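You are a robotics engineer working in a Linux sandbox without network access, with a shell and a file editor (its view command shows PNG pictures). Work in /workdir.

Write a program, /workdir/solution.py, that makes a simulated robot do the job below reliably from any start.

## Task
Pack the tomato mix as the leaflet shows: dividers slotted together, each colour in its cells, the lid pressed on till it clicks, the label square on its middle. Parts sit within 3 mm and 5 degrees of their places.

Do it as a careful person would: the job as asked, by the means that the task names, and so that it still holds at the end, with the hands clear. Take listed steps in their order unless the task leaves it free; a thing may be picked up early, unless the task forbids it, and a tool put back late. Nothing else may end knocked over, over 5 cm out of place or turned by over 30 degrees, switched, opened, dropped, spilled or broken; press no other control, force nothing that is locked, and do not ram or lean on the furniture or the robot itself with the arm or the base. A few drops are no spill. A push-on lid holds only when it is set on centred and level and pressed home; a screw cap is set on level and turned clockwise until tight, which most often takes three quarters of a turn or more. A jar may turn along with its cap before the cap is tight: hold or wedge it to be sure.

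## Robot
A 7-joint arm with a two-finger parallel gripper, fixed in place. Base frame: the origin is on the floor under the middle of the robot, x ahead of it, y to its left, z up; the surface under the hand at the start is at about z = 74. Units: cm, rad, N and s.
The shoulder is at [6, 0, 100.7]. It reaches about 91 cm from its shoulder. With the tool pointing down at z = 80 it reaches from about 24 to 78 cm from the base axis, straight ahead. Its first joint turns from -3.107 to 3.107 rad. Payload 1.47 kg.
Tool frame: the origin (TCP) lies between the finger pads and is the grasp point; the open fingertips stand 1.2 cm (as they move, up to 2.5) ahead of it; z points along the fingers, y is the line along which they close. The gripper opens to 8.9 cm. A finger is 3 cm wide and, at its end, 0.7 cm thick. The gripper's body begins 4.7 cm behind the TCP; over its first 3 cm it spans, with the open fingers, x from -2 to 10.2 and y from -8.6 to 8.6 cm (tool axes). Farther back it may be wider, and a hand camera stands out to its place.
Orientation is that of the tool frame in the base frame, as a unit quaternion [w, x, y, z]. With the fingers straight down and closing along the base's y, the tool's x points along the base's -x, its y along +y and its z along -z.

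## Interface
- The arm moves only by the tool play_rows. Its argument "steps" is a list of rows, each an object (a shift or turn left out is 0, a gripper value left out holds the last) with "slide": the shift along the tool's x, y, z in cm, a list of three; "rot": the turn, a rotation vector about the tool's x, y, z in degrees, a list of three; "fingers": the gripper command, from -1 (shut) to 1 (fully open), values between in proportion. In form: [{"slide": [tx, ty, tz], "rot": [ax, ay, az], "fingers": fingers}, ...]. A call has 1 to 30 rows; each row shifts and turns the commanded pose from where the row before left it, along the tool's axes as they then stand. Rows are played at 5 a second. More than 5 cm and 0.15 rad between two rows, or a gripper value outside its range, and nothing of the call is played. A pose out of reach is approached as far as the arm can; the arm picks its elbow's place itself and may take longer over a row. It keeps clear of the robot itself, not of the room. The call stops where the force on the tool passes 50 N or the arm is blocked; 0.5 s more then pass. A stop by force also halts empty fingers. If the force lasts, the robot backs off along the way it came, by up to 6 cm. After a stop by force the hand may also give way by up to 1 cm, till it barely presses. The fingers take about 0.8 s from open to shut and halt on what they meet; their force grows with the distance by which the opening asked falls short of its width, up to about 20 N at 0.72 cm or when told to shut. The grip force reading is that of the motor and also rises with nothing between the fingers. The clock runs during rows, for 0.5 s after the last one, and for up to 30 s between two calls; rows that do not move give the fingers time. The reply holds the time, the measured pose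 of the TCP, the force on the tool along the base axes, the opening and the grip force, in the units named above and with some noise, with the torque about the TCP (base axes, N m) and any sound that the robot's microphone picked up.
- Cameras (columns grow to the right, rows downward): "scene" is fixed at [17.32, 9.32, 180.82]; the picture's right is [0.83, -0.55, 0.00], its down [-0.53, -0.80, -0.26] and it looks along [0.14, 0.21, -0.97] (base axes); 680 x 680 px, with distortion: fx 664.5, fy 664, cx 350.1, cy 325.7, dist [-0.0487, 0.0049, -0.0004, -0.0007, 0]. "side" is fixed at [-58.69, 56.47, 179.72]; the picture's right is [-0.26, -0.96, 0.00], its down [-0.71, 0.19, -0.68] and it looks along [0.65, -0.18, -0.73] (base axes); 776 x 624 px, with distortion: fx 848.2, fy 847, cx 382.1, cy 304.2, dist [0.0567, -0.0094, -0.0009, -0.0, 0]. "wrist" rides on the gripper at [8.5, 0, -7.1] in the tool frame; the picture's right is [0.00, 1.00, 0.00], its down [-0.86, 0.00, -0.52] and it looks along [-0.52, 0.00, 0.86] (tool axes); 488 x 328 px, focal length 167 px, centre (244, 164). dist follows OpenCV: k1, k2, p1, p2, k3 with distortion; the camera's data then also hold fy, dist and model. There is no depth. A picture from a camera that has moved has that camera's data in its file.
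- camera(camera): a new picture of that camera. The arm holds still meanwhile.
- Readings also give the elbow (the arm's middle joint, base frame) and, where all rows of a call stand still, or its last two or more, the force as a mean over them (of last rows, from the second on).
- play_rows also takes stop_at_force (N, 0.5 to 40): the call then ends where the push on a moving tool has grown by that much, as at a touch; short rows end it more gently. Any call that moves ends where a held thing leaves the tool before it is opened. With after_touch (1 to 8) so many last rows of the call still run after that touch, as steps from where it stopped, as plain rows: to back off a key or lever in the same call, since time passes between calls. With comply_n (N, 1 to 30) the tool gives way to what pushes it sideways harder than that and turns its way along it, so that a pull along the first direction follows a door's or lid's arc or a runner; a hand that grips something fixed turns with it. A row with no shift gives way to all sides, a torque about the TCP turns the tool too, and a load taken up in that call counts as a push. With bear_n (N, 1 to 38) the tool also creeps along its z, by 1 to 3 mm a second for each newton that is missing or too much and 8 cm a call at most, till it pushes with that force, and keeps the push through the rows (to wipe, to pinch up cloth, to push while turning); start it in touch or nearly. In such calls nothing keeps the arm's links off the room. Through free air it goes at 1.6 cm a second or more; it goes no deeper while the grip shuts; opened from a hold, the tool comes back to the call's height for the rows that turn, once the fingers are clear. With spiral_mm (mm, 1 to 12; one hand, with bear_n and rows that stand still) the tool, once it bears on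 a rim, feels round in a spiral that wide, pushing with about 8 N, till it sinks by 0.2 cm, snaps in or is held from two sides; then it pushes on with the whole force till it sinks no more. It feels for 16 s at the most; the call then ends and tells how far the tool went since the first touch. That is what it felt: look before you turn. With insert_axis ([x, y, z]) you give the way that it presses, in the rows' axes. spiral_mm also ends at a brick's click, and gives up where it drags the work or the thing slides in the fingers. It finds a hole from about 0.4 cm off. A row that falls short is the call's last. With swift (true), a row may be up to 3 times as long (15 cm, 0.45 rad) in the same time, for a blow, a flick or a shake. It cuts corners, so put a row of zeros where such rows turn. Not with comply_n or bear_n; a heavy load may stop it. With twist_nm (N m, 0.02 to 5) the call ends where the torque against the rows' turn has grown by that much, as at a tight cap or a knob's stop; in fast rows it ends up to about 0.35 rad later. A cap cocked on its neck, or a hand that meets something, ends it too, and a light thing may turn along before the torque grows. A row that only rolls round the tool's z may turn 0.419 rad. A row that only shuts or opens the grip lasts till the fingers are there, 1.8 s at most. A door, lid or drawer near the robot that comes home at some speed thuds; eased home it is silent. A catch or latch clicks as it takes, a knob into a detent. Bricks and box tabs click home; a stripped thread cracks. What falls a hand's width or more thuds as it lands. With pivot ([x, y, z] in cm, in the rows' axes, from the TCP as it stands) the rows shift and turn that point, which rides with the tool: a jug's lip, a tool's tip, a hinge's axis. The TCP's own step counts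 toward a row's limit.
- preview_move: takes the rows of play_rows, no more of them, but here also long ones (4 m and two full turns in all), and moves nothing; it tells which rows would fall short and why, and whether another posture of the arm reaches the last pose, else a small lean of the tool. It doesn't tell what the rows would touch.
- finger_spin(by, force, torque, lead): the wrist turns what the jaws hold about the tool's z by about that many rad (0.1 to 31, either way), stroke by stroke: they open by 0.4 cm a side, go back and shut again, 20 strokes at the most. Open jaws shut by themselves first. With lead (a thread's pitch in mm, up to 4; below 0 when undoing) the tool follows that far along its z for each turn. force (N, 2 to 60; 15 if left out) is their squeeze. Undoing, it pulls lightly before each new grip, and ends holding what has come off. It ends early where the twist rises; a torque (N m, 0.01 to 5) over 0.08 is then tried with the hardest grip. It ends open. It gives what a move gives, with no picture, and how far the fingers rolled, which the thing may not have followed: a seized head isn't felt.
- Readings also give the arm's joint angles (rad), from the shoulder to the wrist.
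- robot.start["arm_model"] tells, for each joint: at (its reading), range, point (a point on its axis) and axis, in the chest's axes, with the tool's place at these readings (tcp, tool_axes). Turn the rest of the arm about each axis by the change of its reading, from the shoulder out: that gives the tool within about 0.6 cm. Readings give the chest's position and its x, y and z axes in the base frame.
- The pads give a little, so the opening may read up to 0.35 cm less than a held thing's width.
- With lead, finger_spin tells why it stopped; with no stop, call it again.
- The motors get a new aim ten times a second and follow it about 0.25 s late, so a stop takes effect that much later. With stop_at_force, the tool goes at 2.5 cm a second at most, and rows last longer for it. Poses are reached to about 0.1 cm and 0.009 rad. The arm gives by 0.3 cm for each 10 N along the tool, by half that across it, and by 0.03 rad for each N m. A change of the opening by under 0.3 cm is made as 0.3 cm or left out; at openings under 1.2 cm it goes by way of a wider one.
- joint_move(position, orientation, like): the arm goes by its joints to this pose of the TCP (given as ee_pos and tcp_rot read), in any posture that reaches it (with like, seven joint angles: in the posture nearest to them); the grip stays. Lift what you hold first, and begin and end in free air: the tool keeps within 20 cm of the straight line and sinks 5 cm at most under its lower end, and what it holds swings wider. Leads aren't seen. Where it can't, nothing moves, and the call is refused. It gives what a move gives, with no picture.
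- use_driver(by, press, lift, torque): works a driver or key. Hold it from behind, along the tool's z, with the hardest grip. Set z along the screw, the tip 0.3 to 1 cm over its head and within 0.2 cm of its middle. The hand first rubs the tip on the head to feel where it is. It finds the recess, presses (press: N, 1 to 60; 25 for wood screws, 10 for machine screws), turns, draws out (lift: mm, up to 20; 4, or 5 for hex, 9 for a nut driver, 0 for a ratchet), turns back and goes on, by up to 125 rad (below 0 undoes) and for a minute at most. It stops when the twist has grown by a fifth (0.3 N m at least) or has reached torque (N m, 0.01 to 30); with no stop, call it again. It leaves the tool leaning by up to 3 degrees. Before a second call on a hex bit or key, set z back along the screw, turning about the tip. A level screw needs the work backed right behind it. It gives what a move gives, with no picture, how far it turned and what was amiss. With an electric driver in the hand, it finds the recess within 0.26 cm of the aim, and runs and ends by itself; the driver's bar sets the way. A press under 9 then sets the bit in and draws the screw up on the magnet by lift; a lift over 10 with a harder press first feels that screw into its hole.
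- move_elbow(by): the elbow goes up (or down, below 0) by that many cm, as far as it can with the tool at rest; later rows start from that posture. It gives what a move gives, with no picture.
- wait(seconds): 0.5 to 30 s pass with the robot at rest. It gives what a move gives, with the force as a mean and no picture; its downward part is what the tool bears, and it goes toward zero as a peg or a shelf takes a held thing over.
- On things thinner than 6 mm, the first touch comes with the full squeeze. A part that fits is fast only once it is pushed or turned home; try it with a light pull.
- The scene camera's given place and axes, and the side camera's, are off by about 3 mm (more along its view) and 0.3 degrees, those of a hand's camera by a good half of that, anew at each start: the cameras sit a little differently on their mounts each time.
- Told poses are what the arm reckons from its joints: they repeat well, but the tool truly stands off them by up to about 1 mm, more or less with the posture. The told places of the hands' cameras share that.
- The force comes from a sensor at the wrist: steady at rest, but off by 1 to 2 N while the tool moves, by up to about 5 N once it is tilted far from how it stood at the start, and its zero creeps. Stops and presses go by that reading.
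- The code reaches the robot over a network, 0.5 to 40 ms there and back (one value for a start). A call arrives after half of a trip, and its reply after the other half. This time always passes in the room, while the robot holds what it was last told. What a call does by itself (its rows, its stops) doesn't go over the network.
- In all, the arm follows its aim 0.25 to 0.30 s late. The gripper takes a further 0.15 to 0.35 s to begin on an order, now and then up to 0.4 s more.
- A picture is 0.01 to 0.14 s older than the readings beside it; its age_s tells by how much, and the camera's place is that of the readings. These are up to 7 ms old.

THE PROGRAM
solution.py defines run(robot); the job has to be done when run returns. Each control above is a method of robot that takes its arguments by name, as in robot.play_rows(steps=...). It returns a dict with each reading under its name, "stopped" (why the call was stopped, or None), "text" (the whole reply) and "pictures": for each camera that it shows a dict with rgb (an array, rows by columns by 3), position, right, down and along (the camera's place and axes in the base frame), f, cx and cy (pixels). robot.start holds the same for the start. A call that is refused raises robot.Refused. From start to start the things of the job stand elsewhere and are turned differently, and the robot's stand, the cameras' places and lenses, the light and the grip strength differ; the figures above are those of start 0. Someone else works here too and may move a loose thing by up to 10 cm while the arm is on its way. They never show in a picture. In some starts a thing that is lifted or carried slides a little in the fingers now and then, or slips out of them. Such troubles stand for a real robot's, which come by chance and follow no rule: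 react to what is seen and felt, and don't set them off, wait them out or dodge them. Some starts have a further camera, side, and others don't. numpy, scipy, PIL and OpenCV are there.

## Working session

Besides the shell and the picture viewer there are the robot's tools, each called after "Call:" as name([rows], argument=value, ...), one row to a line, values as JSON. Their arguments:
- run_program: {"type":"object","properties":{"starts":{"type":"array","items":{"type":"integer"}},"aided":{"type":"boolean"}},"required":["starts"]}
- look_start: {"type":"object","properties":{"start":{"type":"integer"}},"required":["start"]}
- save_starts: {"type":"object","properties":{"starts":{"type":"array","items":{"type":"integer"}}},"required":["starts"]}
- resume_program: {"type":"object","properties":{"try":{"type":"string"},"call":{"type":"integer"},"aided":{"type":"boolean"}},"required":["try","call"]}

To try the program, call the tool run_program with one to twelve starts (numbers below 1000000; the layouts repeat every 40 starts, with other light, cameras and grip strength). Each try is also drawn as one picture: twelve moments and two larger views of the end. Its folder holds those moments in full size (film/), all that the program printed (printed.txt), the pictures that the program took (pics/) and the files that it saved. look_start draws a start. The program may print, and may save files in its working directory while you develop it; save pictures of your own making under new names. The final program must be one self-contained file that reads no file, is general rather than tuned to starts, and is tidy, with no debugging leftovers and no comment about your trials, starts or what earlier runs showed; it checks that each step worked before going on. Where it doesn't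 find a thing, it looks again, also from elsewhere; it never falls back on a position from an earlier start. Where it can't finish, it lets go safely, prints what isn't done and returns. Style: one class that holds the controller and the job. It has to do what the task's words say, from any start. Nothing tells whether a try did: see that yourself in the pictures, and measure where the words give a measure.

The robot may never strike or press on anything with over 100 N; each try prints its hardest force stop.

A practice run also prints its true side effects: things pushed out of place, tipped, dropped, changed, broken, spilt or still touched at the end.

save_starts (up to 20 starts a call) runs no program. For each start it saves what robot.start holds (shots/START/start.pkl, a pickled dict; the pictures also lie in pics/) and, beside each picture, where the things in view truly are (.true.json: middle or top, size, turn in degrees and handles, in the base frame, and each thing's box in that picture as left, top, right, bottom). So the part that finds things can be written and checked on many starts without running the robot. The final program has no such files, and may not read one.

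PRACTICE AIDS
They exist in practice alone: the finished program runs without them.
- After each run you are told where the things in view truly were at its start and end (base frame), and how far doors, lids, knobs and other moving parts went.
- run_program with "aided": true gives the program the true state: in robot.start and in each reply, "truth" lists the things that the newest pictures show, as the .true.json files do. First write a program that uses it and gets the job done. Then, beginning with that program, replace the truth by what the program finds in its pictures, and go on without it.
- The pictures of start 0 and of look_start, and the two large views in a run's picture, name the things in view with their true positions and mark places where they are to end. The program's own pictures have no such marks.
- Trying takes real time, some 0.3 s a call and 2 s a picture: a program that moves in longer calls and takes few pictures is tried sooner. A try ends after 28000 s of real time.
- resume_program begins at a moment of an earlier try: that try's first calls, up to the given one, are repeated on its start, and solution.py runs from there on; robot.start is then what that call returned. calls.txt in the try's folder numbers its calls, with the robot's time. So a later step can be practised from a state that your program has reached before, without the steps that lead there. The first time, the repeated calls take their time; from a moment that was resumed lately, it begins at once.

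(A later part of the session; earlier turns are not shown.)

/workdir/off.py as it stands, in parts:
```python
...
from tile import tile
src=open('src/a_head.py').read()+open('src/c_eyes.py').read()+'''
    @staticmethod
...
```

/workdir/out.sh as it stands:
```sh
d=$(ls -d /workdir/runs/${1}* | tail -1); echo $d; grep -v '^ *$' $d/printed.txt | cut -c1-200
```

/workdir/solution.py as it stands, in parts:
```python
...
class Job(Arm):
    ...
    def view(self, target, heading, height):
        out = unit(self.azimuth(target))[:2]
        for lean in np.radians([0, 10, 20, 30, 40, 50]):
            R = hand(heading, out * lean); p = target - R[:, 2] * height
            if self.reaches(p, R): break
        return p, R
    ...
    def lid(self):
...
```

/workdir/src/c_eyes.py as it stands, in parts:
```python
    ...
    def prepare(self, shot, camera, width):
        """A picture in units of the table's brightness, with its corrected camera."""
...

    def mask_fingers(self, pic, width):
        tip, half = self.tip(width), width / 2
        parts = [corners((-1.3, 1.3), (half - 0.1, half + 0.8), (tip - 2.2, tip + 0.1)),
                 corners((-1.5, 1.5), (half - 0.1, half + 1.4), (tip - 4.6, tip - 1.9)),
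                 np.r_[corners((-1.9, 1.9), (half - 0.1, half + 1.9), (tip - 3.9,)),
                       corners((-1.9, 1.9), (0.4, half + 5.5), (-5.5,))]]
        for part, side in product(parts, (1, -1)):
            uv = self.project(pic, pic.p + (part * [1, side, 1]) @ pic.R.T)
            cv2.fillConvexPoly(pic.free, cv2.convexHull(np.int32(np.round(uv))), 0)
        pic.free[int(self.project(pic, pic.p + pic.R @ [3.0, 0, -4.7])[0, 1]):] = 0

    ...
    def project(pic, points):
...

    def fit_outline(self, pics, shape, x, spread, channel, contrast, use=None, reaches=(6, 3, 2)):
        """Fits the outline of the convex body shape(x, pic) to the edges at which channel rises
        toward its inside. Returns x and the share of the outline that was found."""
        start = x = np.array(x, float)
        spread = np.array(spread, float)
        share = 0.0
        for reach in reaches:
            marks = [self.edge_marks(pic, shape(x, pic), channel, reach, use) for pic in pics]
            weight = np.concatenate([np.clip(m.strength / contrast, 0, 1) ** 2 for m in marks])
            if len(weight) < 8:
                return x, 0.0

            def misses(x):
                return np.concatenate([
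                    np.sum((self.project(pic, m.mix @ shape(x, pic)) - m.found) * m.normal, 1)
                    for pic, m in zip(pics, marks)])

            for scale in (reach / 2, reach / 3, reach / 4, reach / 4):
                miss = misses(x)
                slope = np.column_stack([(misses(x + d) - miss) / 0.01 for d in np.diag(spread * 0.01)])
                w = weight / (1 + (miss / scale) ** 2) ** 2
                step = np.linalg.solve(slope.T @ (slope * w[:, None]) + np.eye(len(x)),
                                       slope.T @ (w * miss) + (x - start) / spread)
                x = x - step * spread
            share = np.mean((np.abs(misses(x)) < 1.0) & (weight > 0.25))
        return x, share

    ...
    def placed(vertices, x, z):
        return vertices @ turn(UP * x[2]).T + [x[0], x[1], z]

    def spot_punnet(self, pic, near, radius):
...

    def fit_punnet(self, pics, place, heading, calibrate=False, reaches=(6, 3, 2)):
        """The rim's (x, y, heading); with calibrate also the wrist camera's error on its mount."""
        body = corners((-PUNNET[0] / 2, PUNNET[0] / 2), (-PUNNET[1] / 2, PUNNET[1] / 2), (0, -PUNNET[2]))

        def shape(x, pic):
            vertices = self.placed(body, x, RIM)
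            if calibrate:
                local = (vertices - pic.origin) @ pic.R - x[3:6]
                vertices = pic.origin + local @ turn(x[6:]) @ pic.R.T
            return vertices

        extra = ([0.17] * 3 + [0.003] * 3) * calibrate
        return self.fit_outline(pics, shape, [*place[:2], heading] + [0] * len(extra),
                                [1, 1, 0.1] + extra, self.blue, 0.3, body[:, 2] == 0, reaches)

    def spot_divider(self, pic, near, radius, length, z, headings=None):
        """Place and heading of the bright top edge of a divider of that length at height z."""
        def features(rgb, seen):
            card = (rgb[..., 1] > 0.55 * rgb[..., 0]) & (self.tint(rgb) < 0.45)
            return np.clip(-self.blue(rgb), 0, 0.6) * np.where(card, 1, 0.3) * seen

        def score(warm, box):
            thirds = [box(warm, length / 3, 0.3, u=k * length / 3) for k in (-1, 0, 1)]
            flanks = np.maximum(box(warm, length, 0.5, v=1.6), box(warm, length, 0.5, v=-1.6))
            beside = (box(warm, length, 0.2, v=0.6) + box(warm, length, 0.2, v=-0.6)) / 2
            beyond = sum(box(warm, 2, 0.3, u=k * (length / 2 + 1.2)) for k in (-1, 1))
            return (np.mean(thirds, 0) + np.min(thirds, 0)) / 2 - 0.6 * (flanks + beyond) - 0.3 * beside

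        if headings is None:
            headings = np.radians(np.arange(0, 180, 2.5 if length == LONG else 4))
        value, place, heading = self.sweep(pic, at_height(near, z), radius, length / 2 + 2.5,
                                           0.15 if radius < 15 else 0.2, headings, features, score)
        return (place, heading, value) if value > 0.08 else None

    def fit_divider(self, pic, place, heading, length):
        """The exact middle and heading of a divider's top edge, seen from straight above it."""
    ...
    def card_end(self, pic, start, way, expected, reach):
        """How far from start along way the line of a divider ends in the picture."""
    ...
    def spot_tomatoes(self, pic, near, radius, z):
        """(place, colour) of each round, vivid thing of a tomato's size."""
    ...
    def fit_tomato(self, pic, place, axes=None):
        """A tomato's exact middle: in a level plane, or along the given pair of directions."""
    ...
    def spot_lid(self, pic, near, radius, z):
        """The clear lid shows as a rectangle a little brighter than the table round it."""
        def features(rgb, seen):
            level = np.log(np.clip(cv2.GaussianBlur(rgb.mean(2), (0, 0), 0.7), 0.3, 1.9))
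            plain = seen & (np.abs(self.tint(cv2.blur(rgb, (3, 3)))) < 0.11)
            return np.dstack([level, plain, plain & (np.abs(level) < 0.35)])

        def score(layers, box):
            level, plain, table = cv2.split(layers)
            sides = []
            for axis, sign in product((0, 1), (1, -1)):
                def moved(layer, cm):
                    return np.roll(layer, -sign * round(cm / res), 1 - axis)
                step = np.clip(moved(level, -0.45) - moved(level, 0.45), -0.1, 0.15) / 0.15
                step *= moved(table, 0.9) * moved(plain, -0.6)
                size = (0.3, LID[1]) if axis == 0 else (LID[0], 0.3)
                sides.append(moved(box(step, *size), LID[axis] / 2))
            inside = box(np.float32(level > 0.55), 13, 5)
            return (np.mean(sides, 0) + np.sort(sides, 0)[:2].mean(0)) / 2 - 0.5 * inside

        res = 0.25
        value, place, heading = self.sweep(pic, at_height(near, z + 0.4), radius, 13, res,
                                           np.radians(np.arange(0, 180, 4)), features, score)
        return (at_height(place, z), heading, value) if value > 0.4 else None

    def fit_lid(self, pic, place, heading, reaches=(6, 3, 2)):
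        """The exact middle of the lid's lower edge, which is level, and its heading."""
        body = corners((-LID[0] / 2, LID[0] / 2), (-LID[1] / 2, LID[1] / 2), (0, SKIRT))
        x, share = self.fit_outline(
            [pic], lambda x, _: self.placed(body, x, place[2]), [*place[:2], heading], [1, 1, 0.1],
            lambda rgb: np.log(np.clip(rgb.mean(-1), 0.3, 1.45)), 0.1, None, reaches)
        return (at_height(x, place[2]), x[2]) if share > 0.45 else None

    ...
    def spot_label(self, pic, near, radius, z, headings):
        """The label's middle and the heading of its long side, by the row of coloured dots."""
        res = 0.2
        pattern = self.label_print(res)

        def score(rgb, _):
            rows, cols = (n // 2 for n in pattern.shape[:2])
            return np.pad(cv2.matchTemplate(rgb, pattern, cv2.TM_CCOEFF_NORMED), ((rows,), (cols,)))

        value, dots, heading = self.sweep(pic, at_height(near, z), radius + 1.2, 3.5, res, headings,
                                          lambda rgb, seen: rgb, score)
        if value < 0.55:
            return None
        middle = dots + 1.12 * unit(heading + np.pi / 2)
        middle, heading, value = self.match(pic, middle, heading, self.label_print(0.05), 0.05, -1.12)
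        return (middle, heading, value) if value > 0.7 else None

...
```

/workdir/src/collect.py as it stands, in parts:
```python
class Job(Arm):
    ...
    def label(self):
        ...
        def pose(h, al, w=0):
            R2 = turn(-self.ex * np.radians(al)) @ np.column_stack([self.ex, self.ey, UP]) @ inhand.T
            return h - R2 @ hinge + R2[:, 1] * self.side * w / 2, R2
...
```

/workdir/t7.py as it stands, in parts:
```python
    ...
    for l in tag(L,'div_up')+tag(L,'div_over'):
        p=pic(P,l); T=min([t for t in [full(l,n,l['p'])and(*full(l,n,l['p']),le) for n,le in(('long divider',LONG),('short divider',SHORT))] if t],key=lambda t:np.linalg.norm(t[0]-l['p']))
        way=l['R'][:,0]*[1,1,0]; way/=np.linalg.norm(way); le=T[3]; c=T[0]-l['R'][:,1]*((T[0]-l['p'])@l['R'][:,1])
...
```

```bash
cd /workdir; cat > src/a_head.py <<'E'
"""Packs the tomato mix: dividers, tomatoes, lid and label. Units: cm, rad, N."""
from functools import partial
from itertools import product
from types import SimpleNamespace

import cv2
import numpy as np
from scipy.optimize import minimize
from scipy.spatial.transform import Rotation

UP = np.array([0.0, 0.0, 1.0])
QUARTER = np.pi / 2

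# The robot.
OPEN = 8.9                   # widest opening of the jaws
TIP = 2.48                   # from the TCP to the ends of the shut fingers
TIP_HALF = 1.2               # half the width of a fingertip
MAST = np.array([-10.3, 17.0])

# Heights of the table and of what stands on it.
TABLE = 74.0
RIM = TABLE + 4.6            # the punnet's rim
RACKED = TABLE + 3.6         # top edge of a divider in the rack
SEATED = TABLE + 4.0         # top edge of a divider in the punnet
IN_TRAY = TABLE + 2.0        # middle of a tomato in the tray
IN_CELL = TABLE + 2.6        # middle of a tomato in its cell
CLOSED = TABLE + 6.0         # top of the lid once it has clicked
DISPENSED = TABLE + 7.05     # the label on its dispenser
CLEAR = TABLE + 12.0         # the TCP travels at least this high

# Sizes of the parts.
PUNNET = (19.8, 10.0, 4.0)
LID = (20.5, 10.8, 2.1)
SKIRT = 0.35                 # height of the lid's outer wall
BOSS = 5.2                   # width of the lid's raised middle
LONG, SHORT, DIVIDER_HEIGHT = 19.0, 9.3, 3.0
PITCH = 4.8                  # from cell to cell
TOMATO = 1.7                 # radius
HINGE = 0.7                  # from the label's middle to where its held part bends

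# The leaflet's plan as the robot sees it: for each column from left to right, front and back.
PLAN = (('red', 'green'), ('yellow', 'orange'), ('green', 'red'), ('orange', 'yellow'))


def unit(heading):
    return np.array([np.cos(heading), np.sin(heading), 0.0])


def heading_of(vector):
    return np.arctan2(vector[1], vector[0])


def wrap(angle, period=2 * np.pi):
    return (angle + period / 2) % period - period / 2


def turn(vector):
    return cv2.Rodrigues(np.asarray(vector, float))[0]


def turn_of(matrix):
    return Rotation.from_matrix(matrix).as_rotvec()


def at_height(point, z):
    return np.array([point[0], point[1], z], float)


def apart(a, b):
    """The level distance between two points."""
    return np.hypot(a[0] - b[0], a[1] - b[1])


def corners(xs, ys, zs):
    return np.array(list(product(xs, ys, zs)), float)


def hand(heading, lean=(0.0, 0.0)):
    """Tool axes: fingers down, camera toward heading, then tipped toward the level vector lean."""
    x = unit(heading)
    return turn([lean[1], -lean[0], 0]) @ np.column_stack([x, np.cross(-UP, x), -UP])


def unhand(R):
    """The heading and lean from which hand() makes these tool axes."""
    level = np.hypot(R[0, 2], R[1, 2])
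    lean = R[:2, 2] * np.arctan2(level, -R[2, 2]) / max(level, 1e-9)
    return heading_of(turn([-lean[1], lean[0], 0]) @ R[:, 0]), lean


def sideways(heading, pitch):
    """Tool axes: fingers toward heading and dipped by pitch, one above the other."""
    return hand(heading + QUARTER, unit(heading) * (QUARTER - pitch))


class Packer:
    """The controller and the job. A step that goes wrong raises RuntimeError and is tried again."""
E
cat > src/b_motion.py <<'E'

    def __init__(self, robot):
        self.robot = robot
        start = robot.start
        self.sounds = ''
        self.read(start)
        self.aim = (self.p, self.R)

        model, chest = start['arm_model'], np.array(start['chest position'])
        self.rest = np.array(model['at'])
        self.limits = np.array(model['range']) + [0.1, -0.1]
        self.joint_points = np.array(model['point']) + chest
        self.joint_axes = np.array(model['axis']) / np.linalg.norm(model['axis'], axis=1)[:, None]
        self.rest_pose = (np.array(model['tcp']) + chest,
                          Rotation.from_matrix(np.transpose(model['tool_axes'])).as_matrix())
        self.shoulder = self.joint_points[1]

        wrist, scene = start['pictures']['wrist'], start['pictures']['scene']
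        self.mount = self.R.T @ (wrist['position'] - self.p)
        self.mount_axes = np.array([wrist['right'], wrist['down'], wrist['along']]) @ self.R
        self.mount_error = np.zeros(6)
        eye, sight = np.array(scene['position']), np.array(scene['along'])
        self.centre = eye + sight * (TABLE - eye[2]) / sight[2]
        self.gains = {}          # each camera's white balance
        self.overview = None     # the last picture of the whole table
        self.punnet = None       # (x, y, heading) of the punnet's rim
        self.grip = None         # the tool's pose in the frame of the held part
        self.taken_at = None     # the tool's pose when it took that part

    # ---------------------------------------------------------------- the arm's geometry

    def forward(self, q):
        """The tool's place and axes, and the joints' points and axes, at joint angles q."""
        R, t, points, axes = np.eye(3), np.zeros(3), [], []
        for point, axis, angle in zip(self.joint_points, self.joint_axes, q - self.rest):
            points.append(R @ point + t)
            axes.append(R @ axis)
            step = turn(axis * angle)
            t, R = t + R @ (point - step @ point), R @ step
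        return R @ self.rest_pose[0] + t, R @ self.rest_pose[1], np.array(points), np.array(axes)

    def inverse(self, p, R, seed=None):
        """Joint angles near seed (elbow up if left out) that reach the pose, or None."""
        if seed is None:
            seed = [self.azimuth(p), 0.3, 0, 1.5, 0, 1.2, wrap(self.azimuth(p) - unhand(R)[0])]
        q = np.array(seed, float)
        for k in range(80):
            now, axes_now, points, axes = self.forward(q)
            miss = np.r_[(p - now) / 30, cv2.Rodrigues(R @ axes_now.T)[0].ravel()]
            jacobian = np.vstack([np.cross(axes, now - points).T / 30, axes.T])
            solver = jacobian.T @ np.linalg.inv(jacobian @ jacobian.T + 1e-3 * np.eye(6))
            change = solver @ miss
            if k < 50:
                change += (np.eye(7) - solver @ jacobian)[:, 2] * (seed[2] - q[2]) / 2
            size = np.abs(change).max()
            q = np.clip(q + change * 0.3 / max(size, 0.3), *self.limits.T)
            if size < 1e-4:
                break
        return q if np.linalg.norm(miss) < 2e-3 else None

    def azimuth(self, point):
        return heading_of(point - self.shoulder)

    def easy(self, point, heading):
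        """Of heading and its opposite, the one that twists the wrist less at point."""
        return self.azimuth(point) + wrap(heading - self.azimuth(point), np.pi)

    def reaches(self, p, R, margin=0.8):
        return self.inverse(p + margin * unit(self.azimuth(p)), R) is not None

    def pointing_at(self, point, back, heading, way=None):
        """The most upright pose in reach that has point on the tool's axis, back cm ahead of the TCP.
        Where the tool has to lean, it leans toward way, or else away from the robot."""
        way = unit(self.azimuth(point) if way is None else way)
        for lean in np.radians([0, 5, 10, 15, 20, 30, 40, 50]):
            R = hand(heading, way * lean)
            p = point - R[:, 2] * back
            if self.reaches(p + UP * 4, R):
                return p, R
        raise RuntimeError('it is out of reach')

    @staticmethod
    def tip(width):
        """How far the fingertips stand ahead of the TCP at an opening."""
        return np.interp(width, [3.6, 4.5, 5.3, 6.7, OPEN], [TIP, 2.37, 2.28, 1.97, 1.28])

    # ---------------------------------------------------------------- moving

    def read(self, reply):
        """Keeps a reply's readings and tells whether its move ended at a touch."""
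        self.p = np.array(reply['ee_pos'], float)
        self.R = Rotation.from_quat(np.roll(reply['tcp_rot'], -1)).as_matrix()
        self.q = np.array(reply['joint angles'])
        self.opening = reply['opening']
        self.sounds += str(reply.get('heard') or '')
        stopped = reply.get('stopped')
        if not stopped or 'changed by as much' in stopped:
            return bool(stopped)
        self.aim = (self.p, self.R)
        if 'left the tool' in stopped:
            self.grip = None
            raise RuntimeError('it slipped out of the fingers')
        raise RuntimeError(f'the arm stopped: {stopped}')

    def line(self, start, end, step):
        """Poses from start to end, a row apart. Wide turns go the way that spares the wrist."""
        (p0, R0), (p1, R1) = start, end
        twist = turn_of(R0.T @ R1)
        if np.linalg.norm(twist) < 1.0:
            n = int(max(np.linalg.norm(p1 - p0) / step, np.linalg.norm(twist) / min(0.14, step / 10))) + 1
            return [(p0 + (p1 - p0) * t, R0 @ turn(twist * t)) for t in np.arange(1, n + 1) / n]
        (h0, lean0), (h1, lean1) = unhand(R0), unhand(R1)
        a0 = self.azimuth(p0)
        a1 = a0 + wrap(self.azimuth(p1) - a0)
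        h0, h1 = a0 + wrap(h0 - a0), a1 + wrap(h1 - a1)
        n = int(max(np.linalg.norm(p1 - p0) / step, np.hypot(h1 - h0, apart(lean1, lean0)) / 0.13)) + 1
        return [(p0 + (p1 - p0) * t, hand(h0 + (h1 - h0) * t, lean0 + (lean1 - lean0) * t))
                for t in np.arange(1, n + 1) / n]

    def go(self, *way, step=4.0, width=None, touch=None):
        """Moves through points or poses, step cm a row at most.
        With touch (N), tells whether a contact ended the move."""
        poses = [self.aim]
        for goal in way:
            poses += self.line(poses[-1], goal if isinstance(goal, tuple) else (goal, poses[-1][1]), step)
        rows = [{'slide': (Ra.T @ (pb - pa)).tolist(), 'rot': np.degrees(turn_of(Ra.T @ Rb)).tolist()}
                for (pa, Ra), (pb, Rb) in zip(poses, poses[1:])]
        if width is not None:
            rows[0]['fingers'] = self.fingers(width)
        guard = {'stop_at_force': touch} if touch else {}
        for k in range(0, len(rows), 30):
            if self.read(self.robot.play_rows(steps=rows[k:k + 30], **guard)):
                start, course = poses[0][0], poses[-1][0] - poses[0][0]
                self.aim = (start + course * ((self.p - start) @ course) / (course @ course), poses[-1][1])
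                return True
        self.aim = poses[-1]
        if not touch and np.linalg.norm(self.p - self.aim[0]) > 1.5:
            self.aim = (self.p, self.R)
            raise RuntimeError('the arm fell short of its aim')
        return False

    def rise(self, by, **how):
        self.go(self.aim[0] + UP * by, **how)

    def lower(self, z, force=4.0, step=0.2):
        """Lowers the TCP to z, or till it is stopped twice at one height; tells whether it was."""
        last = np.inf
        for _ in range(8):
            if self.aim[0][2] < z + 0.05 or not self.go(at_height(self.aim[0], z), step=step, touch=force):
                return False
            if last - self.p[2] < 0.12:
                break
            last = self.p[2]
        return True

    def travel(self, p, R, height=CLEAR, **how):
        """Up, across at no less than height, and down to the pose."""
        way = [at_height(self.aim[0], height)] if self.aim[0][2] < height - 0.1 else []
        if p[2] < height - 0.1:
            way.append((at_height(p, height), R))
        self.go(*way, (p, R), **how)

    def swing(self, p, R, q=None):
        """Goes to a pose by the joints, well above everything on the table."""
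        if self.aim[0][2] < CLEAR + 4:
            self.go(at_height(self.aim[0], CLEAR + 4.5) - 2 * unit(self.azimuth(self.aim[0])))
        q = self.inverse(p, R) if q is None else q
        if q is None:
            raise RuntimeError('it is out of reach')
        quaternion = np.roll(Rotation.from_matrix(R).as_quat(), 1)
        self.read(self.robot.joint_move(position=p.tolist(), orientation=quaternion.tolist(), like=q.tolist()))
        self.aim = (p, R)

    @staticmethod
    def fingers(width):
        return float(np.clip(2 * width / OPEN - 1, -1, 1))

    def jaws(self, width):
        self.read(self.robot.play_rows(steps=[{'fingers': self.fingers(width)}]))
        return self.opening

    # ---------------------------------------------------------------- holding a part

    def hold(self, place, heading):
        """Notes that the held part is now at place with that heading."""
        back = turn(-UP * heading)
        self.grip = (back @ (self.aim[0] - place), back @ self.aim[1])

    def held(self):
        """The held part's place and heading."""
        spin = self.aim[1] @ self.grip[1].T
        return self.aim[0] - spin @ self.grip[0], heading_of(spin[:, 0])

    def carrying(self, place, heading):
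        """The tool's pose that puts the held part at place with that heading."""
        spin = turn(UP * heading)
        return place + spin @ self.grip[0], spin @ self.grip[1]

    def pinch(self, p, R, width, squeeze, holds):
        """Comes down on a part with the jaws at width and closes them to squeeze.
        They must then read an opening within the range holds."""
        self.go((p + UP * 3.5, R), width=width)
        self.jaws(width)
        if self.lower(p[2], step=0.5) and self.p[2] > p[2] + 0.4:
            raise RuntimeError('the fingers met something on the way down')
        if not holds[0] < self.jaws(squeeze) < holds[1]:
            self.jaws(width)
            raise RuntimeError('the fingers missed it')
        self.taken_at = (p, R, width)

    def release(self, width):
        self.grip = None
        self.jaws(width)

    def let_go(self):
        """Sets what is held back where it was taken, and leaves the hand clear and open."""
        if self.grip is not None:
            p, R, width = self.taken_at
            self.travel(p + UP * 4, R, step=2.0)
            self.lower(p[2], step=0.4)
            self.release(width)
        self.go(at_height(self.aim[0], max(self.aim[0][2], CLEAR)))
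        self.jaws(OPEN)
E
python3 - <<'E'
exec(open('/workdir/src/a_head.py').read())
def old(heading, pitch, up=1):
    d = unit(heading)
    z = d * np.cos(pitch) - UP * np.sin(pitch)
    y = up * (d * np.sin(pitch) + UP * np.cos(pitch))
    return np.column_stack([np.cross(y, z), y, z])
print(np.abs(old(.3,.4)-sideways(.3,.4)).max(), np.abs(old(.3,1.7)-sideways(.3,1.7)).max())
E
```

```text
1.1102230246251565e-16 1.1102230246251565e-16
```

```bash
cd /workdir; python3 - <<'E'
s=open('src/c_eyes.py').read()
s=s.replace('''        for part, side in product(parts, (1, -1)):
            uv = self.project(pic, pic.p + (part * [1, side, 1]) @ pic.R.T)
            cv2.fillConvexPoly(pic.free, cv2.convexHull(np.int32(np.round(uv))), 0)
''','''        for part, side in product(parts, (1, -1)):
            self.blank(pic, pic.p + (part * [1, side, 1]) @ pic.R.T)
''')
s=s.replace('''    def mask_fingers(self''','''    def blank(self, pic, vertices):
        """Takes a convex body out of the picture's plain view."""
        cv2.fillConvexPoly(pic.free, cv2.convexHull(np.int32(np.round(self.project(pic, vertices)))), 0)

    def mask_fingers(self''')
s=s.replace("np.pi / 2","QUARTER")
s=s.replace('''    def fit_punnet(self, pics, place, heading, calibrate=False, reaches=(6, 3, 2)):''','''    def fit_punnet(self, pics, guess, calibrate=False):''')
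s=s.replace('''        return self.fit_outline(pics, shape, [*place[:2], heading] + [0] * len(extra),
                                [1, 1, 0.1] + extra, self.blue, 0.3, body[:, 2] == 0, reaches)''','''        return self.fit_outline(pics, shape, [*guess] + [0] * len(extra), [1, 1, 0.1] + extra,
                                self.blue, 0.3, body[:, 2] == 0)''')
s=s.replace("use=None, reaches=(6, 3, 2)):","use=None):").replace("for reach in reaches:","for reach in (6, 3, 2):")
s=s.replace("        return (place, heading, value) if value > 0.08 else None","        return (place, heading) if value > 0.12 else None")
s=s.replace("        return (at_height(place, z), heading, value) if value > 0.4 else None","        return (at_height(place, z), heading) if value > 0.45 else None")
s=s.replace("        return (middle, heading, value) if value > 0.7 else None","        return (middle, heading) if value > 0.7 else None")
s=s.replace("lambda rgb, seen: rgb, score)","lambda rgb, seen: rgb * seen[..., None], score)")
a=s.index("    def fit_lid("); b=s.index("    @staticmethod\n    def label_print")
s=s[:a]+'''    def fit_lid(self, pic, place, heading, squeeze=1.0, least=0.6):
        """The exact middle of the lid's lower edge, which is level, and its heading.
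        In the jaws the thin lid narrows to the share squeeze of its width."""
        body = corners((-LID[0] / 2, LID[0] / 2), squeeze * np.array([-LID[1], LID[1]]) / 2, (0, SKIRT))
        x, share = self.fit_outline(
            [pic], lambda x, _: self.placed(body, x, place[2]), [*place[:2], heading], [1, 1, 0.1],
            lambda rgb: np.log(np.clip(rgb.mean(-1), 0.3, 1.45)), 0.1)
        return (at_height(x, place[2]), x[2]) if share > least else None

'''+s[b:]
open('src/c_eyes.py','w').write(s)
E
cat > src/d_job.py <<'E'

    # ---------------------------------------------------------------- looking round

    def look(self, camera='wrist'):
        self.read(self.robot.wait(seconds=0.5))
        self.aim = (self.p, self.R)
        return self.prepare(self.robot.camera(camera=camera)['pictures'][camera], camera, self.opening)

    def lookout(self, aside=0.0):
        """A high pose from which the wrist camera takes in much of the table."""
        heading = self.azimuth(self.centre) + aside
        return self.shoulder + 42 * unit(heading) + 8 * UP, hand(heading, 0.5 * unit(heading))

    def wide_views(self):
        """Pictures of the whole table: the last one from above, a fresh one, then the hand's own."""
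        if self.overview is not None:
            yield self.overview
        away = self.azimuth(self.centre) - 1.4
        self.swing(self.shoulder + 33 * unit(away) + 5 * UP, hand(away))
        self.overview = self.look('scene')
        self.swing(*self.lookout())
        yield self.overview
        for aside in (0.0, -0.6, 0.6):
            self.go(self.lookout(aside))
            yield self.look()

    def find(self, spot, viewpoint, size):
        """Spots a part from afar, then looks from viewpoint(place, heading) till the part is where
        the hand expects it. Gives that last picture, the part's place and its heading."""
        for wide in self.wide_views():
            for _ in range(2):
                part = spot(wide, self.on_punnet(0, 0, TABLE), 52)
                if part is None:
                    break
                body = corners((-size[0] / 2, size[0] / 2), (-size[1] / 2, size[1] / 2), (0,))
                self.blank(wide, self.placed(body, [*part[0][:2], part[1]], part[0][2]))
                for _ in range(4):
                    try:
                        pose = viewpoint(*part)
                    except RuntimeError:
                        break
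                    self.travel(*pose, width=OPEN)
                    pic = self.look()
                    expected, part = part, spot(pic, part[0], 12)
                    if part is None:
                        break
                    if apart(part[0], expected[0]) < 1.3 and abs(wrap(part[1] - expected[1], np.pi)) < 0.15:
                        return pic, part[0], part[1]
        raise RuntimeError('it is nowhere to be seen')

    def on_punnet(self, right, back, z):
        """The point so far to the right of and behind the punnet's middle."""
        heading = self.punnet[2]
        return at_height(self.punnet, z) + right * unit(heading) + back * unit(heading + QUARTER)

    def from_punnet(self, points):
        """How far points lie to the right of and behind the punnet's middle."""
        return (points - at_height(self.punnet, 0)) @ turn(UP * self.punnet[2])[:, :2]

    def hide_punnet(self, pic):
        self.blank(pic, self.placed(corners((-10, 10), (-5.1, 5.1), (0, -4)), self.punnet, RIM))

    def find_punnet(self):
        """Measures the punnet from four sides, which also shows how the wrist camera really sits."""
        self.mount_error = np.zeros(6)
        self.swing(*self.lookout())
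        self.look()
        for wide in self.wide_views():
            found = self.spot_punnet(wide, self.centre, 40)
            if found is None:
                continue
            place = found[0]
            heading = self.easy(place, found[1] + QUARTER) - QUARTER
            pics = []
            for twist, z in ((0, 16), (QUARTER, 22), (QUARTER, 13), (np.pi, 16)):
                self.go((at_height(place, TABLE + z), hand(heading + twist)))
                pics.append(self.look())
            found = self.spot_punnet(pics[1], place, 10)
            if found is None:
                continue
            guess = [*found[0][:2], heading + wrap(found[1] - heading, np.pi)]
            x, share = self.fit_punnet(pics, self.fit_punnet(pics[1:2], guess)[0], calibrate=True)
            if share > 0.6:
                self.punnet, self.mount_error = x[:3], x[3:]
                return
        raise RuntimeError('the punnet is nowhere to be seen')

    def follow_punnet(self, pic):
        """The punnet has some play in its nest, so it is measured again before each placing."""
        x, share = self.fit_punnet([pic], self.punnet)
        if share > 0.5:
            self.punnet = x
        elif share < 0.25:
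            self.punnet = None
            raise RuntimeError('the punnet is not where it was')

    # ---------------------------------------------------------------- dividers

    def divider_viewpoint(self, length, place, heading):
        """The pose that puts the wrist camera into a divider's plane, between its ends."""
        heading = self.easy(place, heading)
        back, height = (0.0, 8.4) if length == LONG else (5.0, 6.0)
        return self.pointing_at(place - back * unit(heading), height, heading, heading)

    def take_divider(self, length):
        def spot(pic, near, radius):
            self.hide_punnet(pic)
            return self.spot_divider(pic, near, radius, length, RACKED)

        pic, place, heading = self.find(spot, partial(self.divider_viewpoint, length), (length, 2))
        place, heading = self.fit_divider(pic, place, heading, length) or (place, heading)
        heading = self.easy(place, heading)
        depth = 1.5 if length == LONG else 1.0
        self.pinch(*self.pointing_at(place - UP * depth, TIP, heading, heading), 2.2, 0.0, (0.1, 0.6))
        self.hold(place, heading)
        self.rise(5.0, step=1.5)

    def check_held_divider(self, pic, length):
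        """Measures how the divider sits along the fingers by the end that the camera sees."""
        place, heading = self.held()
        way = unit(heading)
        beyond = (pic.origin - place) @ way > length / 2
        end = self.card_end(pic, place - UP * DIVIDER_HEIGHT * beyond, way, length / 2, 1.2)
        if end is not None:
            self.hold(place + way * (end - length / 2 + 0.1 * beyond), heading)

    def divider_is_in(self, length, right, heading):
        seat = self.on_punnet(right, 0, SEATED)
        self.travel(*self.divider_viewpoint(length, seat, heading), height=SEATED + 6, width=OPEN)
        pic = self.look()
        self.follow_punnet(pic)
        seat = self.on_punnet(right, 0, SEATED)
        found = self.spot_divider(pic, seat, 1.0, length, SEATED, heading + np.radians([-4, -2, 0, 2, 4]))
        return found is not None and abs((found[0] - seat) @ unit(heading + QUARTER)) < 0.35

    def set_divider(self, length, right):
        """Lowers a divider between the punnet's ribs; a short one goes into the long one's slot."""
        across = length == SHORT
        heading = self.easy(self.on_punnet(right, 0, 0), self.punnet[2] + across * QUARTER)
        self.take_divider(length)
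        above = RIM + DIVIDER_HEIGHT
        self.travel(*self.carrying(self.on_punnet(right, 0, above + 1.5), heading), step=3.0)
        pic = self.look()
        self.follow_punnet(pic)
        self.check_held_divider(pic, length)
        heading += wrap(self.punnet[2] - heading, QUARTER)
        lowest = SEATED + 1.0 * across
        for along, aside in ((0, 0), (-0.15, 0), (0.15, 0), (0, 0.15), (0, -0.15), (-0.35, 0), (0.35, 0)):
            top = self.on_punnet(right, 0, above + 0.4) + along * unit(heading) + aside * unit(heading + QUARTER)
            self.go(self.carrying(top, heading), step=1.0)
            self.lower(self.carrying(at_height(top, lowest - 0.5), heading)[0][2])
            if self.held()[0][2] < lowest + 0.3:
                break
            self.go(self.carrying(top, heading), step=1.0)
        else:
            raise RuntimeError('it does not go in')
        self.release(1.4)
        self.rise(2.2, step=1.0)
        if across:
            self.go((self.on_punnet(right, 0, SEATED + 1.6 + TIP), hand(heading)), width=0.0)
            self.jaws(0.0)
            self.lower(SEATED + TIP - 0.5, step=0.3)
            home = self.p[2] < SEATED + TIP + 0.3
            self.rise(2.0)
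            if not home:
                raise RuntimeError('it stands too high')
        if not self.divider_is_in(length, right, heading):
            raise RuntimeError('it is not seen in its place')

    # ---------------------------------------------------------------- tomatoes

    def roomy_heading(self, place, others):
        """A heading at which the open fingers come down clear of other tomatoes and the punnet."""
        def room(heading):
            pads = self.placed(corners((-1.3, 0, 1.3), (-3.3, 3.3), (0,)), [*place[:2], heading], 0)
            gaps = [apart(pad, other) - TOMATO for pad in pads for other in others]
            gaps += list(np.max(np.abs(self.from_punnet(pads)) - np.array(PUNNET[:2]) / 2, 1) - 0.8)
            return min(gaps + [0.6])

        return max(self.azimuth(place) + np.radians([0, 30, -30, 60, -60, 90]), key=room)

    def take_tomato(self, colour):
        def spot(pic, near, radius):
            self.hide_punnet(pic)
            places = [place for place, seen in self.spot_tomatoes(pic, near, radius, IN_TRAY) if seen == colour]
            return (min(places, key=partial(apart, near)), 0.0) if places else None

        def viewpoint(place, _):
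            return self.pointing_at(place - 3 * unit(self.azimuth(place)), 9.0, self.azimuth(place))

        pic, place, _ = self.find(spot, viewpoint, (4.4, 4.4))
        others = [other for other, _ in self.spot_tomatoes(pic, place, 8, IN_TRAY) if apart(other, place) > 2]
        exact = self.fit_tomato(pic, place)
        place = place if exact is None else exact
        heading = self.roomy_heading(place, others)
        self.pinch(*self.pointing_at(place - UP * 0.3, TIP, heading), 5.4, 3.15, (3.22, 3.9))
        self.hold(place, heading)
        self.rise(5.5, step=1.5)

    def tomato_is_in(self, colour, right, back):
        heading = self.punnet[2] + QUARTER
        self.travel(self.on_punnet(right, back - 5.5, CLEAR - 1), hand(heading), height=CLEAR - 3, width=OPEN)
        cell = self.on_punnet(right, back, IN_CELL)
        return any(seen == colour and apart(place, cell) < 1.2
                   for place, seen in self.spot_tomatoes(self.look(), cell, 3, IN_CELL))

    def pack_tomato(self, column, row):
        """Lets a tomato down into its cell, with the fingertips just over the cell's walls."""
        colour, right, back = PLAN[column][row], PITCH * (column - 1.5), PITCH * (row - 0.5)
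        self.take_tomato(colour)
        heading = self.punnet[2] + QUARTER
        self.travel(*self.carrying(self.on_punnet(right, back, RIM + 3), heading), height=RIM + 5, step=3.0)
        pic = self.look()
        self.follow_punnet(pic)
        place, held_heading = self.held()
        exact = self.fit_tomato(pic, place, self.R.T[:2])
        if exact is not None:
            self.hold(place + self.R[:, 0] * ((exact - place) @ self.R[:, 0]), held_heading)
        p, R = self.carrying(self.on_punnet(right, back, RIM + 1.5), heading)
        self.go((p, R), step=1.0)
        wall = SEATED if 0 < column < len(PLAN) - 1 else RIM
        tips = corners((-TIP_HALF, TIP_HALF), (-2.7, 2.7), (TIP,)) @ R.T
        self.lower(wall + 0.15 - tips[:, 2].min(), force=3.0, step=0.3)
        self.release(4.0)
        self.rise(3.0, step=1.5)
        if not self.tomato_is_in(colour, right, back):
            raise RuntimeError('it is not seen in its cell')

    # ---------------------------------------------------------------- the lid

    def lid_grip(self, place, heading):
        """The most upright, central and square pinch of the lid's raised middle that is in reach."""
        inward = -np.sign(wrap(heading - self.azimuth(place)))
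        options = product((0, 10, 20, 30, 38, 45, 50), (0, 2, 4), (0, 10, 20, 28, 35))
        for lean, offset, skew in sorted(options, key=lambda o: o[0] / 10 + 0.8 * o[1] + (o[2] / 10) ** 2):
            way, slope = heading + inward * np.radians(skew), np.sin(np.radians(lean))
            R = hand(way, unit(way) * np.radians(lean))
            tips = place - offset * unit(heading) + slope * unit(way) + UP * 1.1 * (1 + slope)
            p = tips - R[:, 2] * self.tip(BOSS)
            if self.reaches(p + UP * 3.5, R, 0.4):
                return p, R, 6.8 + 2.1 * min(1, skew / 25), lean <= 20 and not (offset or skew)
        raise RuntimeError('it is out of reach')

    def check_held_lid(self, pic, square):
        """Measures how the lid sits in the fingers. Held square, it can only slide along them."""
        place, heading = self.held()
        found = self.fit_lid(pic, place, heading, min(1.0, self.opening / BOSS), 0.7)
        if found is not None and square:
            shift = (found[0] - place) @ unit(heading)
            self.hold(place + unit(heading) * shift * (abs(shift) > 0.3), heading)
        elif found is not None:
            self.hold(*found)

    def lift_lid(self, place, heading):
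        """Picks the lid up and tells whether the grip is square enough to press it on with."""
        heading = self.easy(place, heading)
        p, R, width, square = self.lid_grip(place, heading)
        self.pinch(p, R, width, 0.0, (3.5, 6.5))
        self.hold(place, heading)
        self.go(self.aim[0] + UP * 1.5, self.aim[0] + UP * 3 - unit(self.azimuth(place)), step=1.0)
        self.check_held_lid(self.look(), square)
        return square

    def take_lid(self):
        """Takes the lid. One that is only just in reach is rested across the punnet and taken anew."""
        def spot(pic, near, radius):
            self.hide_punnet(pic)
            return self.spot_lid(pic, near, radius, TABLE)

        def viewpoint(place, heading):
            near = apart(place, self.shoulder) < 68
            return self.pointing_at(place, 18.0, self.easy(place, heading) if near else self.azimuth(place))

        pic, place, heading = self.find(spot, viewpoint, (LID[0] + 3, LID[1] + 3))
        found = self.fit_lid(pic, place, heading)
        if found is None:
            raise RuntimeError('its outline is not clear')
        square = self.lift_lid(*found)
        place, heading = self.held()
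        right, back = self.from_punnet(place)
        self.go(self.carrying(at_height(place, RIM + 2.2) - 2 * unit(self.azimuth(place)), heading),
                self.carrying(self.on_punnet(0.8 * right, 0.35 * back, RIM + 2.2), heading), step=3.0)
        if square:
            return
        heading = self.punnet[2] + QUARTER
        self.go(self.carrying(self.on_punnet(0, 0, RIM + 2), heading), step=3.0)
        self.lower(self.aim[0][2] - 3, force=2.5, step=0.3)
        place = at_height(self.held()[0], RIM)
        self.release(OPEN)
        self.travel(at_height(place, RIM + 13), hand(heading))
        self.lift_lid(*(self.fit_lid(self.look(), place, heading) or (place, heading)))

    def close_punnet(self):
        """Lowers the lid till its wall goes down over the rim, then presses till it clicks."""
        self.take_lid()
        heading = self.easy(self.on_punnet(0, 0, 0), self.punnet[2])
        self.go(self.carrying(self.on_punnet(0, 0, RIM + 2), heading), step=3.0)
        pic = self.look()
        self.follow_punnet(pic)
        self.check_held_lid(pic, True)
        heading += wrap(self.punnet[2] - heading, np.pi)
        self.sounds = ''
        for right, back in ((0, 0), (0.25, 0), (-0.25, 0), (0, 0.2), (0, -0.2), (0.5, 0), (-0.5, 0)):
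            above = self.carrying(self.on_punnet(right, back, RIM + 0.5), heading)
            self.go(above, step=1.0)
            self.lower(self.aim[0][2] - 2, force=3.0)
            if self.held()[0][2] < RIM - 0.3:
                self.go(self.aim[0] - UP * 2, step=0.1, touch=22)
            if 'snap' in self.sounds:
                self.release(6.8)
                self.rise(6.0)
                return
            self.go(above, step=1.0)
        raise RuntimeError('it does not click')

    # ---------------------------------------------------------------- the label

    def label_grip(self, hinge, heading):
        """A sideways pinch of the label's free end: the pose, a pose before it and its posture."""
        best = (np.inf,)
        for skew, pitch in np.radians([(0, 20), (0, 10), (0, 30), (10, 15), (20, 10), (30, 10)]):
            R = sideways(heading + skew * np.sign(wrap(self.azimuth(hinge) - heading)), pitch)
            p = hinge - R[:, 2] * (TIP + 0.25 + TIP_HALF * np.sin(skew))
            before = p - 5 * unit(heading) + 8 * UP
            toward = self.azimuth(p - R[:, 2] * 27)
            for elbow, forearm in product((0, 0.4, 0.8, -0.4), (0, 1.2, -1.2)):
                seed = [toward - elbow / 2, 0.4, elbow, 1.7, forearm, 0.6, -QUARTER - forearm]
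                q = self.inverse(p + 0.7 * unit(toward), R, seed)
                posture = None if q is None else self.inverse(before, R, q)
                if posture is None:
                    continue
                joints = self.forward(posture)[2]
                links = np.r_[np.linspace(joints[1], joints[3], 6), np.linspace(joints[3], joints[5], 6)]
                cost = (abs(elbow) + 2 * np.abs(posture - q).max()
                        + max(0, 15 - min(apart(point, MAST) for point in links))
                        + 3 * max(0, 0.35 - abs(q[5])) + 2 * max(0, np.abs(q[[4, 6]]).max() - 2.3))
                if cost < best[0]:
                    best = (cost, p, R, before, posture)
            if best[0] < 3:
                break
        if len(best) == 1:
            raise RuntimeError('it is out of reach')
        return best[1:]

    def take_label(self):
        """Pinches the label's free end and peels it off. Gives the hinge at which its held part
        bends and that part's axes, both in the tool's frame."""
        def spot(pic, near, radius):
            return self.spot_label(pic, near, radius, DISPENSED, self.punnet[2] + np.radians(np.arange(-70, 71, 7)))

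        def viewpoint(place, _):
            return self.pointing_at(place, 9.0, self.azimuth(place))

        _, place, heading = self.find(spot, viewpoint, (7, 5))
        way = unit(heading + QUARTER)
        hinge = place - HINGE * way + UP * 0.05
        p, R, before, posture = self.label_grip(hinge, heading + QUARTER)
        self.go(self.aim[0] + 6 * (UP - unit(self.azimuth(place))), width=2.8)
        self.swing(before, R, posture)
        found = spot(self.look(), place, 12)
        if found is None or apart(found[0], place) > 1.0:
            raise RuntimeError('it is no longer where it was')
        self.go((p - R[:, 2] * 2.5, R), step=2.0)
        self.look()
        self.go((p, R), step=0.6)
        self.look()
        self.jaws(0.0)
        for degrees in (1.5, 3.0, 5.0):
            roll = turn(way * np.radians(degrees))
            self.go((hinge + UP * 0.04 * degrees + roll @ (p - hinge), roll @ R), step=0.3)
        self.go((p + 2 * UP - 0.5 * way, R), step=0.5)
        self.go(before + 4 * UP, step=2.0)
        if spot(self.look(), place, 2) is not None:
            raise RuntimeError('it stayed on the dispenser')
        dipped = turn(unit(heading) * np.arcsin(R[2, 2])) @ turn(UP * heading)
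        return R.T @ (hinge - p), R.T @ dipped

    def stick_label(self):
        """Lays the label's free part on the lid, rolls the held part down and presses it all on."""
        self.travel(self.on_punnet(0, 0, CLOSED + 10), hand(self.punnet[2] + QUARTER), width=OPEN)
        self.follow_punnet(self.look())
        hinge, axes = self.take_label()

        def pose(back, height, pitch, width=0.0):
            R = turn(UP * self.punnet[2]) @ turn([-np.radians(pitch), 0, 0]) @ axes.T
            return self.on_punnet(0, back - HINGE, CLOSED + height) - R @ hinge + R[:, 1] * width / 2, R

        self.swing(*pose(0, 14, 65))
        self.go(pose(1.6, 3, 65))
        self.look()
        self.go(pose(0.65, 1.8, 65), pose(0.1, 0.8, 70), pose(0, 0.2, 90), pose(0, 0.2, 100), step=0.6)
        self.look()
        for width in (0.6, 1.2, 1.8):
            self.go(pose(0, 0.2, 100, width), width=width)
        self.go(pose(0, -0.25, 100, 1.8), step=0.15)
        self.go(pose(0, 0.2, 100, 1.8), pose(-1.6, 0.2, 100, 1.8), step=0.3)
        self.rise(3.0, step=1.0)

    def press_label(self):
        heading = self.punnet[2]
        self.jaws(0.0)
        for back in (1.4, 0.0, -1.4):
            self.go((self.on_punnet(0, back, CLOSED + TIP + 0.8), hand(heading)), step=2.0)
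            self.lower(CLOSED + TIP - 0.8, force=5.0)
            self.rise(0.8)
        self.go((self.on_punnet(0, -3, CLOSED + 9), hand(heading + QUARTER)), width=OPEN)
        pic = self.look()
        self.follow_punnet(pic)
        middle = self.on_punnet(0, 0, CLOSED)
        found = self.spot_label(pic, middle, 4, CLOSED, heading + np.radians(np.arange(-14, 15, 7)))
        if found is None:
            raise RuntimeError('it is not seen on the lid')
        if apart(found[0], middle) > 0.3 or abs(found[1] - self.punnet[2]) > np.radians(5):
            print('Not done: the label is on, but not square on the middle of the lid.')

    # ---------------------------------------------------------------- the job

    def attempt(self, name, step):
        """Runs a step till it works, with a fresh look at the table after each mishap."""
        for _ in range(4):
            try:
                if self.punnet is None:
                    self.find_punnet()
                step()
                return True
            except (RuntimeError, self.robot.Refused) as mishap:
                print(f'{name}: {mishap}')
            self.overview = None
            try:
                self.let_go()
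            except (RuntimeError, self.robot.Refused) as mishap:
                print(f'letting go: {mishap}')
        return False

    def run(self):
        self.find_punnet()
        steps = [('long divider', partial(self.set_divider, LONG, 0.0))]
        steps += [(f'short divider {k + 1}', partial(self.set_divider, SHORT, PITCH * (k - 1))) for k in range(3)]
        steps += [(f'{PLAN[column][row]} tomato in column {column + 1}', partial(self.pack_tomato, column, row))
                  for column, row in product(range(len(PLAN)), range(2))]
        steps += [('lid', self.close_punnet), ('label', self.stick_label), ('pressing the label', self.press_label)]
        for k, (name, step) in enumerate(steps):
            if not self.attempt(name, step):
                print('Not done:', ', '.join(name for name, _ in steps[k:]))
                return
        print('The tomato mix is packed.')
E
cat > src/e_run.py <<'E'


def run(robot):
    Packer(robot).run()
E
cat > src/e_dev.py <<'E'


import pickle, sys, traceback
class Dev(Packer):
    def __init__(self, robot):
        super().__init__(robot); self.log = []; self.T = {}; self.seen = []; self.t = 0; self.calls = 0; self.stepname = ''
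    def read(self, reply):
        self.t = reply['t']; self.calls = getattr(self, 'calls', -1) + 1
        if reply.get('heard'): print('   heard', reply['heard'], 'call', self.calls)
        return super().read(reply)
    def look(self, camera='wrist'):
        was = self.aim
        self.read(self.robot.wait(seconds=0.5)); self.aim = (self.p, self.R)
        r = self.robot.camera(camera=camera); self.calls += 1; tag = sys._getframe(1).f_code.co_name
        self.seen = r.get('truth', [])
        self.log.append(dict(tag=tag, step=self.stepname, cam=camera, pic=r['pictures'][camera], truth=self.seen, p=self.p, R=self.R, aim=was, opening=self.opening, call=self.calls,
                             punnet=self.punnet, mount_error=self.mount_error, grip=self.grip))
        for t in self.seen: self.T[t['name']] = t
        return self.prepare(r['pictures'][camera], camera, self.opening)
    def tr(self, name, near=None):
        c = [t for t in self.seen if name in t['name'] and 'rack' not in t['name'] and 'disp' not in t['name']] or [t for n, t in self.T.items() if name == n]
        return min(c, key=lambda t: 0 if near is None else np.linalg.norm(np.array(t['centre']) - near)) if c else None
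    def rel(self, name, right, back):
        t, p = self.tr(name, self.on_punnet(right, back, 77)), self.tr('cell punnet')
        if not t or not p: return '?'
        d = (np.array(t['centre']) - p['centre']) @ turn(UP * self.punnet[2])
        return '(%.2f %.2f z%.1f y%d t%d)' % (d[0] - right, d[1] - back, t['centre'][2], round(np.degrees(wrap(np.radians(t['yaw'] - p['yaw']), QUARTER))), t['tilt'])
    def lower(self, z, force=4.0, step=0.2):
        hit = super().lower(z, force, step); tag = sys._getframe(1).f_code.co_name
        if hit and tag in ('set_divider', 'close_punnet'): print('  ', tag, 'touch', round(self.held()[0][2] if self.grip else self.p[2] - TIP, 2), end='')
        elif hit and tag != 'press_label': print('  ', tag, 'touch', round(self.p[2] - z, 2), end='')
        return hit
    def check_held_divider(self, pic, length):
        a = self.held(); super().check_held_divider(pic, length); self.show('divider', a, 1.5)
    def check_held_lid(self, pic, square):
        a = self.held(); super().check_held_lid(pic, square); self.show('lid', a, -1.05)
    def show(self, name, a, dz):
        b = self.held(); t = self.tr(name, b[0])
        if t: print('   held corr %.2f err' % ((b[0] - a[0]) @ unit(a[1])), ((b[0] - UP * dz - t['centre']) @ turn(UP * b[1])).round(2), 'tilt', t['tilt'], end='')
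    def set_divider(self, length, right):
        super().set_divider(length, right); print('  =>', self.rel('long divider' if length == LONG else 'short divider', right, 0))
    def pack_tomato(self, column, row):
        super().pack_tomato(column, row); print('', self.rel('cocktail tomato', PITCH * (column - 1.5), PITCH * (row - .5)), end='\n' * (column + row == 4))
    def lid_grip(self, place, heading):
        r = super().lid_grip(place, heading); print('   lid r %.0f lean %.0f w %.1f' % (apart(place, self.shoulder), np.degrees(np.linalg.norm(unhand(r[1])[1])), r[2]), r[3], end=''); return r
    def label_grip(self, hinge, heading):
        r = super().label_grip(hinge, heading); t = self.tr('tomato label')
        print('\n   label skew %.0f pitch %.0f' % (np.degrees(wrap(heading_of(r[1][:, 2]) - heading)), np.degrees(np.arcsin(-r[1][2, 2]))), r[3].round(1), t and ((hinge + HINGE * unit(heading) - t['centre']) @ turn(UP * (heading - QUARTER))).round(2), end=''); return r
    def press_label(self):
        super().press_label(); print('  => label', self.rel('tomato label', 0, 0), 'lid', self.rel('domed lid', 0, 0))
    def attempt(self, name, step):
        self.stepname = name; self.marks = getattr(self, 'marks', []) + [(name, self.calls)]
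        return super().attempt(name, step)
    def let_go(self):
        print('   MISHAP at call', self.calls, 'log', len(self.log), self.p.round(1), self.q.round(1)); super().let_go()


def run(robot):
    j = Dev(robot)
    try: j.run()
    except Exception: print(traceback.format_exc())
    print('t', j.t, 'calls', j.calls, [c for _, c in getattr(j, 'marks', [])])
    pickle.dump(j.log, open('log.pkl', 'wb'))
    print(' ' * 2000)
E
cat > mk.sh <<'E'
cd /workdir; cat src/a_head.py src/b_motion.py src/c_eyes.py src/d_job.py src/e_${1:-dev}.py > solution.py; python3 -m py_compile solution.py; python3 -m pyflakes solution.py 2>/dev/null; wc -l solution.py
E
sh mk.sh
```

```text
1202 solution.py
```

Call:
run_program(starts=[5], aided=true)

```text
start 5: the program ran to its end; ended at 384 s after 316 calls; force stops 0; side effects: none; picture: runs/023_start5/film.png
truly, at the start (base frame, cm): long divider middle [50.5, 16.7, 76.1], turned -64.0 degrees; short divider middle [39.7, 11.4, 76.1], turned -64.0 degrees; short divider middle [43.3, 13.2, 76.1], turned -64.0 degrees; short divider middle [46.9, 14.9, 76.1], turned -64.0 degrees; cocktail tomato middle [22.9, 53.0, 76.0], turned -145.0 degrees; cocktail tomato middle [30.1, 66.4, 76.0], turned -98.0 degrees; cocktail tomato middle [13.4, 54.7, 76.0], turned -51.0 degrees; cocktail tomato middle [28.4, 56.9, 76.0], turned -4.0 degrees; cocktail tomato middle [34.0, 60.8, 76.0], turned 43.0 degrees; cocktail tomato middle [19.0, 58.6, 76.0], turned 90.0 degrees; cocktail tomato middle [24.6, 62.5, 76.0], turned 137.0 degrees; cocktail tomato middle [17.3, 49.1, 76.0], turned -176.0 degrees; tomato label middle [0.0, 61.7, 81.0], turned -56.0 degrees; domed lid middle [63.1, 29.9, 75.0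], turned -35.0 degrees; narrow label dispenser middle [4.8, 64.9, 77.6], turned -56.0 degrees; pulp tray middle [23.7, 57.8, 74.7], turned -55.0 degrees
truly, at the end (base frame, cm): long divider middle [34.0, 37.5, 76.5], turned 135.0 degrees; short divider middle [39.7, 11.5, 76.1], turned -64.0 degrees; short divider middle [43.3, 13.2, 76.1], turned -64.0 degrees; short divider middle [46.9, 15.0, 76.1], turned -64.0 degrees; cocktail tomato middle [22.9, 53.0, 76.0], turned -145.0 degrees; cocktail tomato middle [30.1, 66.4, 76.0], turned -98.0 degrees; cocktail tomato middle [13.4, 54.7, 76.0], turned -51.0 degrees; cocktail tomato middle [28.4, 56.9, 76.0], turned -4.0 degrees; cocktail tomato middle [34.0, 60.8, 76.0], turned 43.0 degrees; cocktail tomato middle [19.0, 58.6, 76.0], turned 90.0 degrees; cocktail tomato middle [24.6, 62.5, 76.0], turned 137.0 degrees; cocktail tomato middle [17.3, 49.1, 76.0], turned -176.0 degrees; tomato label middle [-0.7, 62.3, 81.0], turned -60.0 degrees; domed lid middle [63.1, 29.9, 75.0], turned -35.0 degrees; pulp tray middle [23.7, 57.8, 74.7], turned -55.0 degrees; narrow label dispenser middle [4.3, 65.1, 77.6], turned -60.0 degrees
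 83.6] [ 1.2  0.7  0.6  1.6 -0.5  1.  -0.1]
short divider 1: it is nowhere to be seen
   MISHAP at call 314 log 94 [ 11.7  41.7 108.8] [ 1.  -0.6  0.3  2.4  0.3  0.8 -0.2]
Not done: short divider 1, short divider 2, short divider 3, red tomato in column 1, green tomato in column 1, yellow tomato in column 2, orange tomato in column 2, green tomato in column 3, red tomato in column 3, orange tomato in column 4, yellow tomato in column 4, lid, label, pressing the label
t 384.4 calls 316 [19, 38]
```

```bash
cd /workdir; sh out.sh
```

```text
/workdir/runs/023_start5
   held corr 0.10 err [ 0.07 -0.03  0.  ] tilt 0   set_divider touch 77.99  => (0.00 0.00 z76.5 y0 t0)
short divider 1: it is nowhere to be seen
   MISHAP at call 124 log 37 [ 11.7  41.7 108.8] [ 1.  -0.6  0.3  2.4  0.3  0.8 -0.2]
   pinch touch 4.47short divider 1: the fingers met something on the way down
   MISHAP at call 182 log 54 [ 0.5 60.1 83.6] [ 1.1  0.7  0.7  1.6 -0.5  1.  -0.2]
   pinch touch 4.48short divider 1: the fingers met something on the way down
   MISHAP at call 250 log 74 [-0.2 60.5 83.6] [ 1.2  0.7  0.6  1.6 -0.5  1.  -0.1]
short divider 1: it is nowhere to be seen
   MISHAP at call 314 log 94 [ 11.7  41.7 108.8] [ 1.  -0.6  0.3  2.4  0.3  0.8 -0.2]
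Not done: short divider 1, short divider 2, short divider 3, red tomato in column 1, green tomato in column 1, yellow tomato in column 2, orange tomato in column 2, green tomato in column 3, red tomat
t 384.4 calls 316 [19, 38]
```

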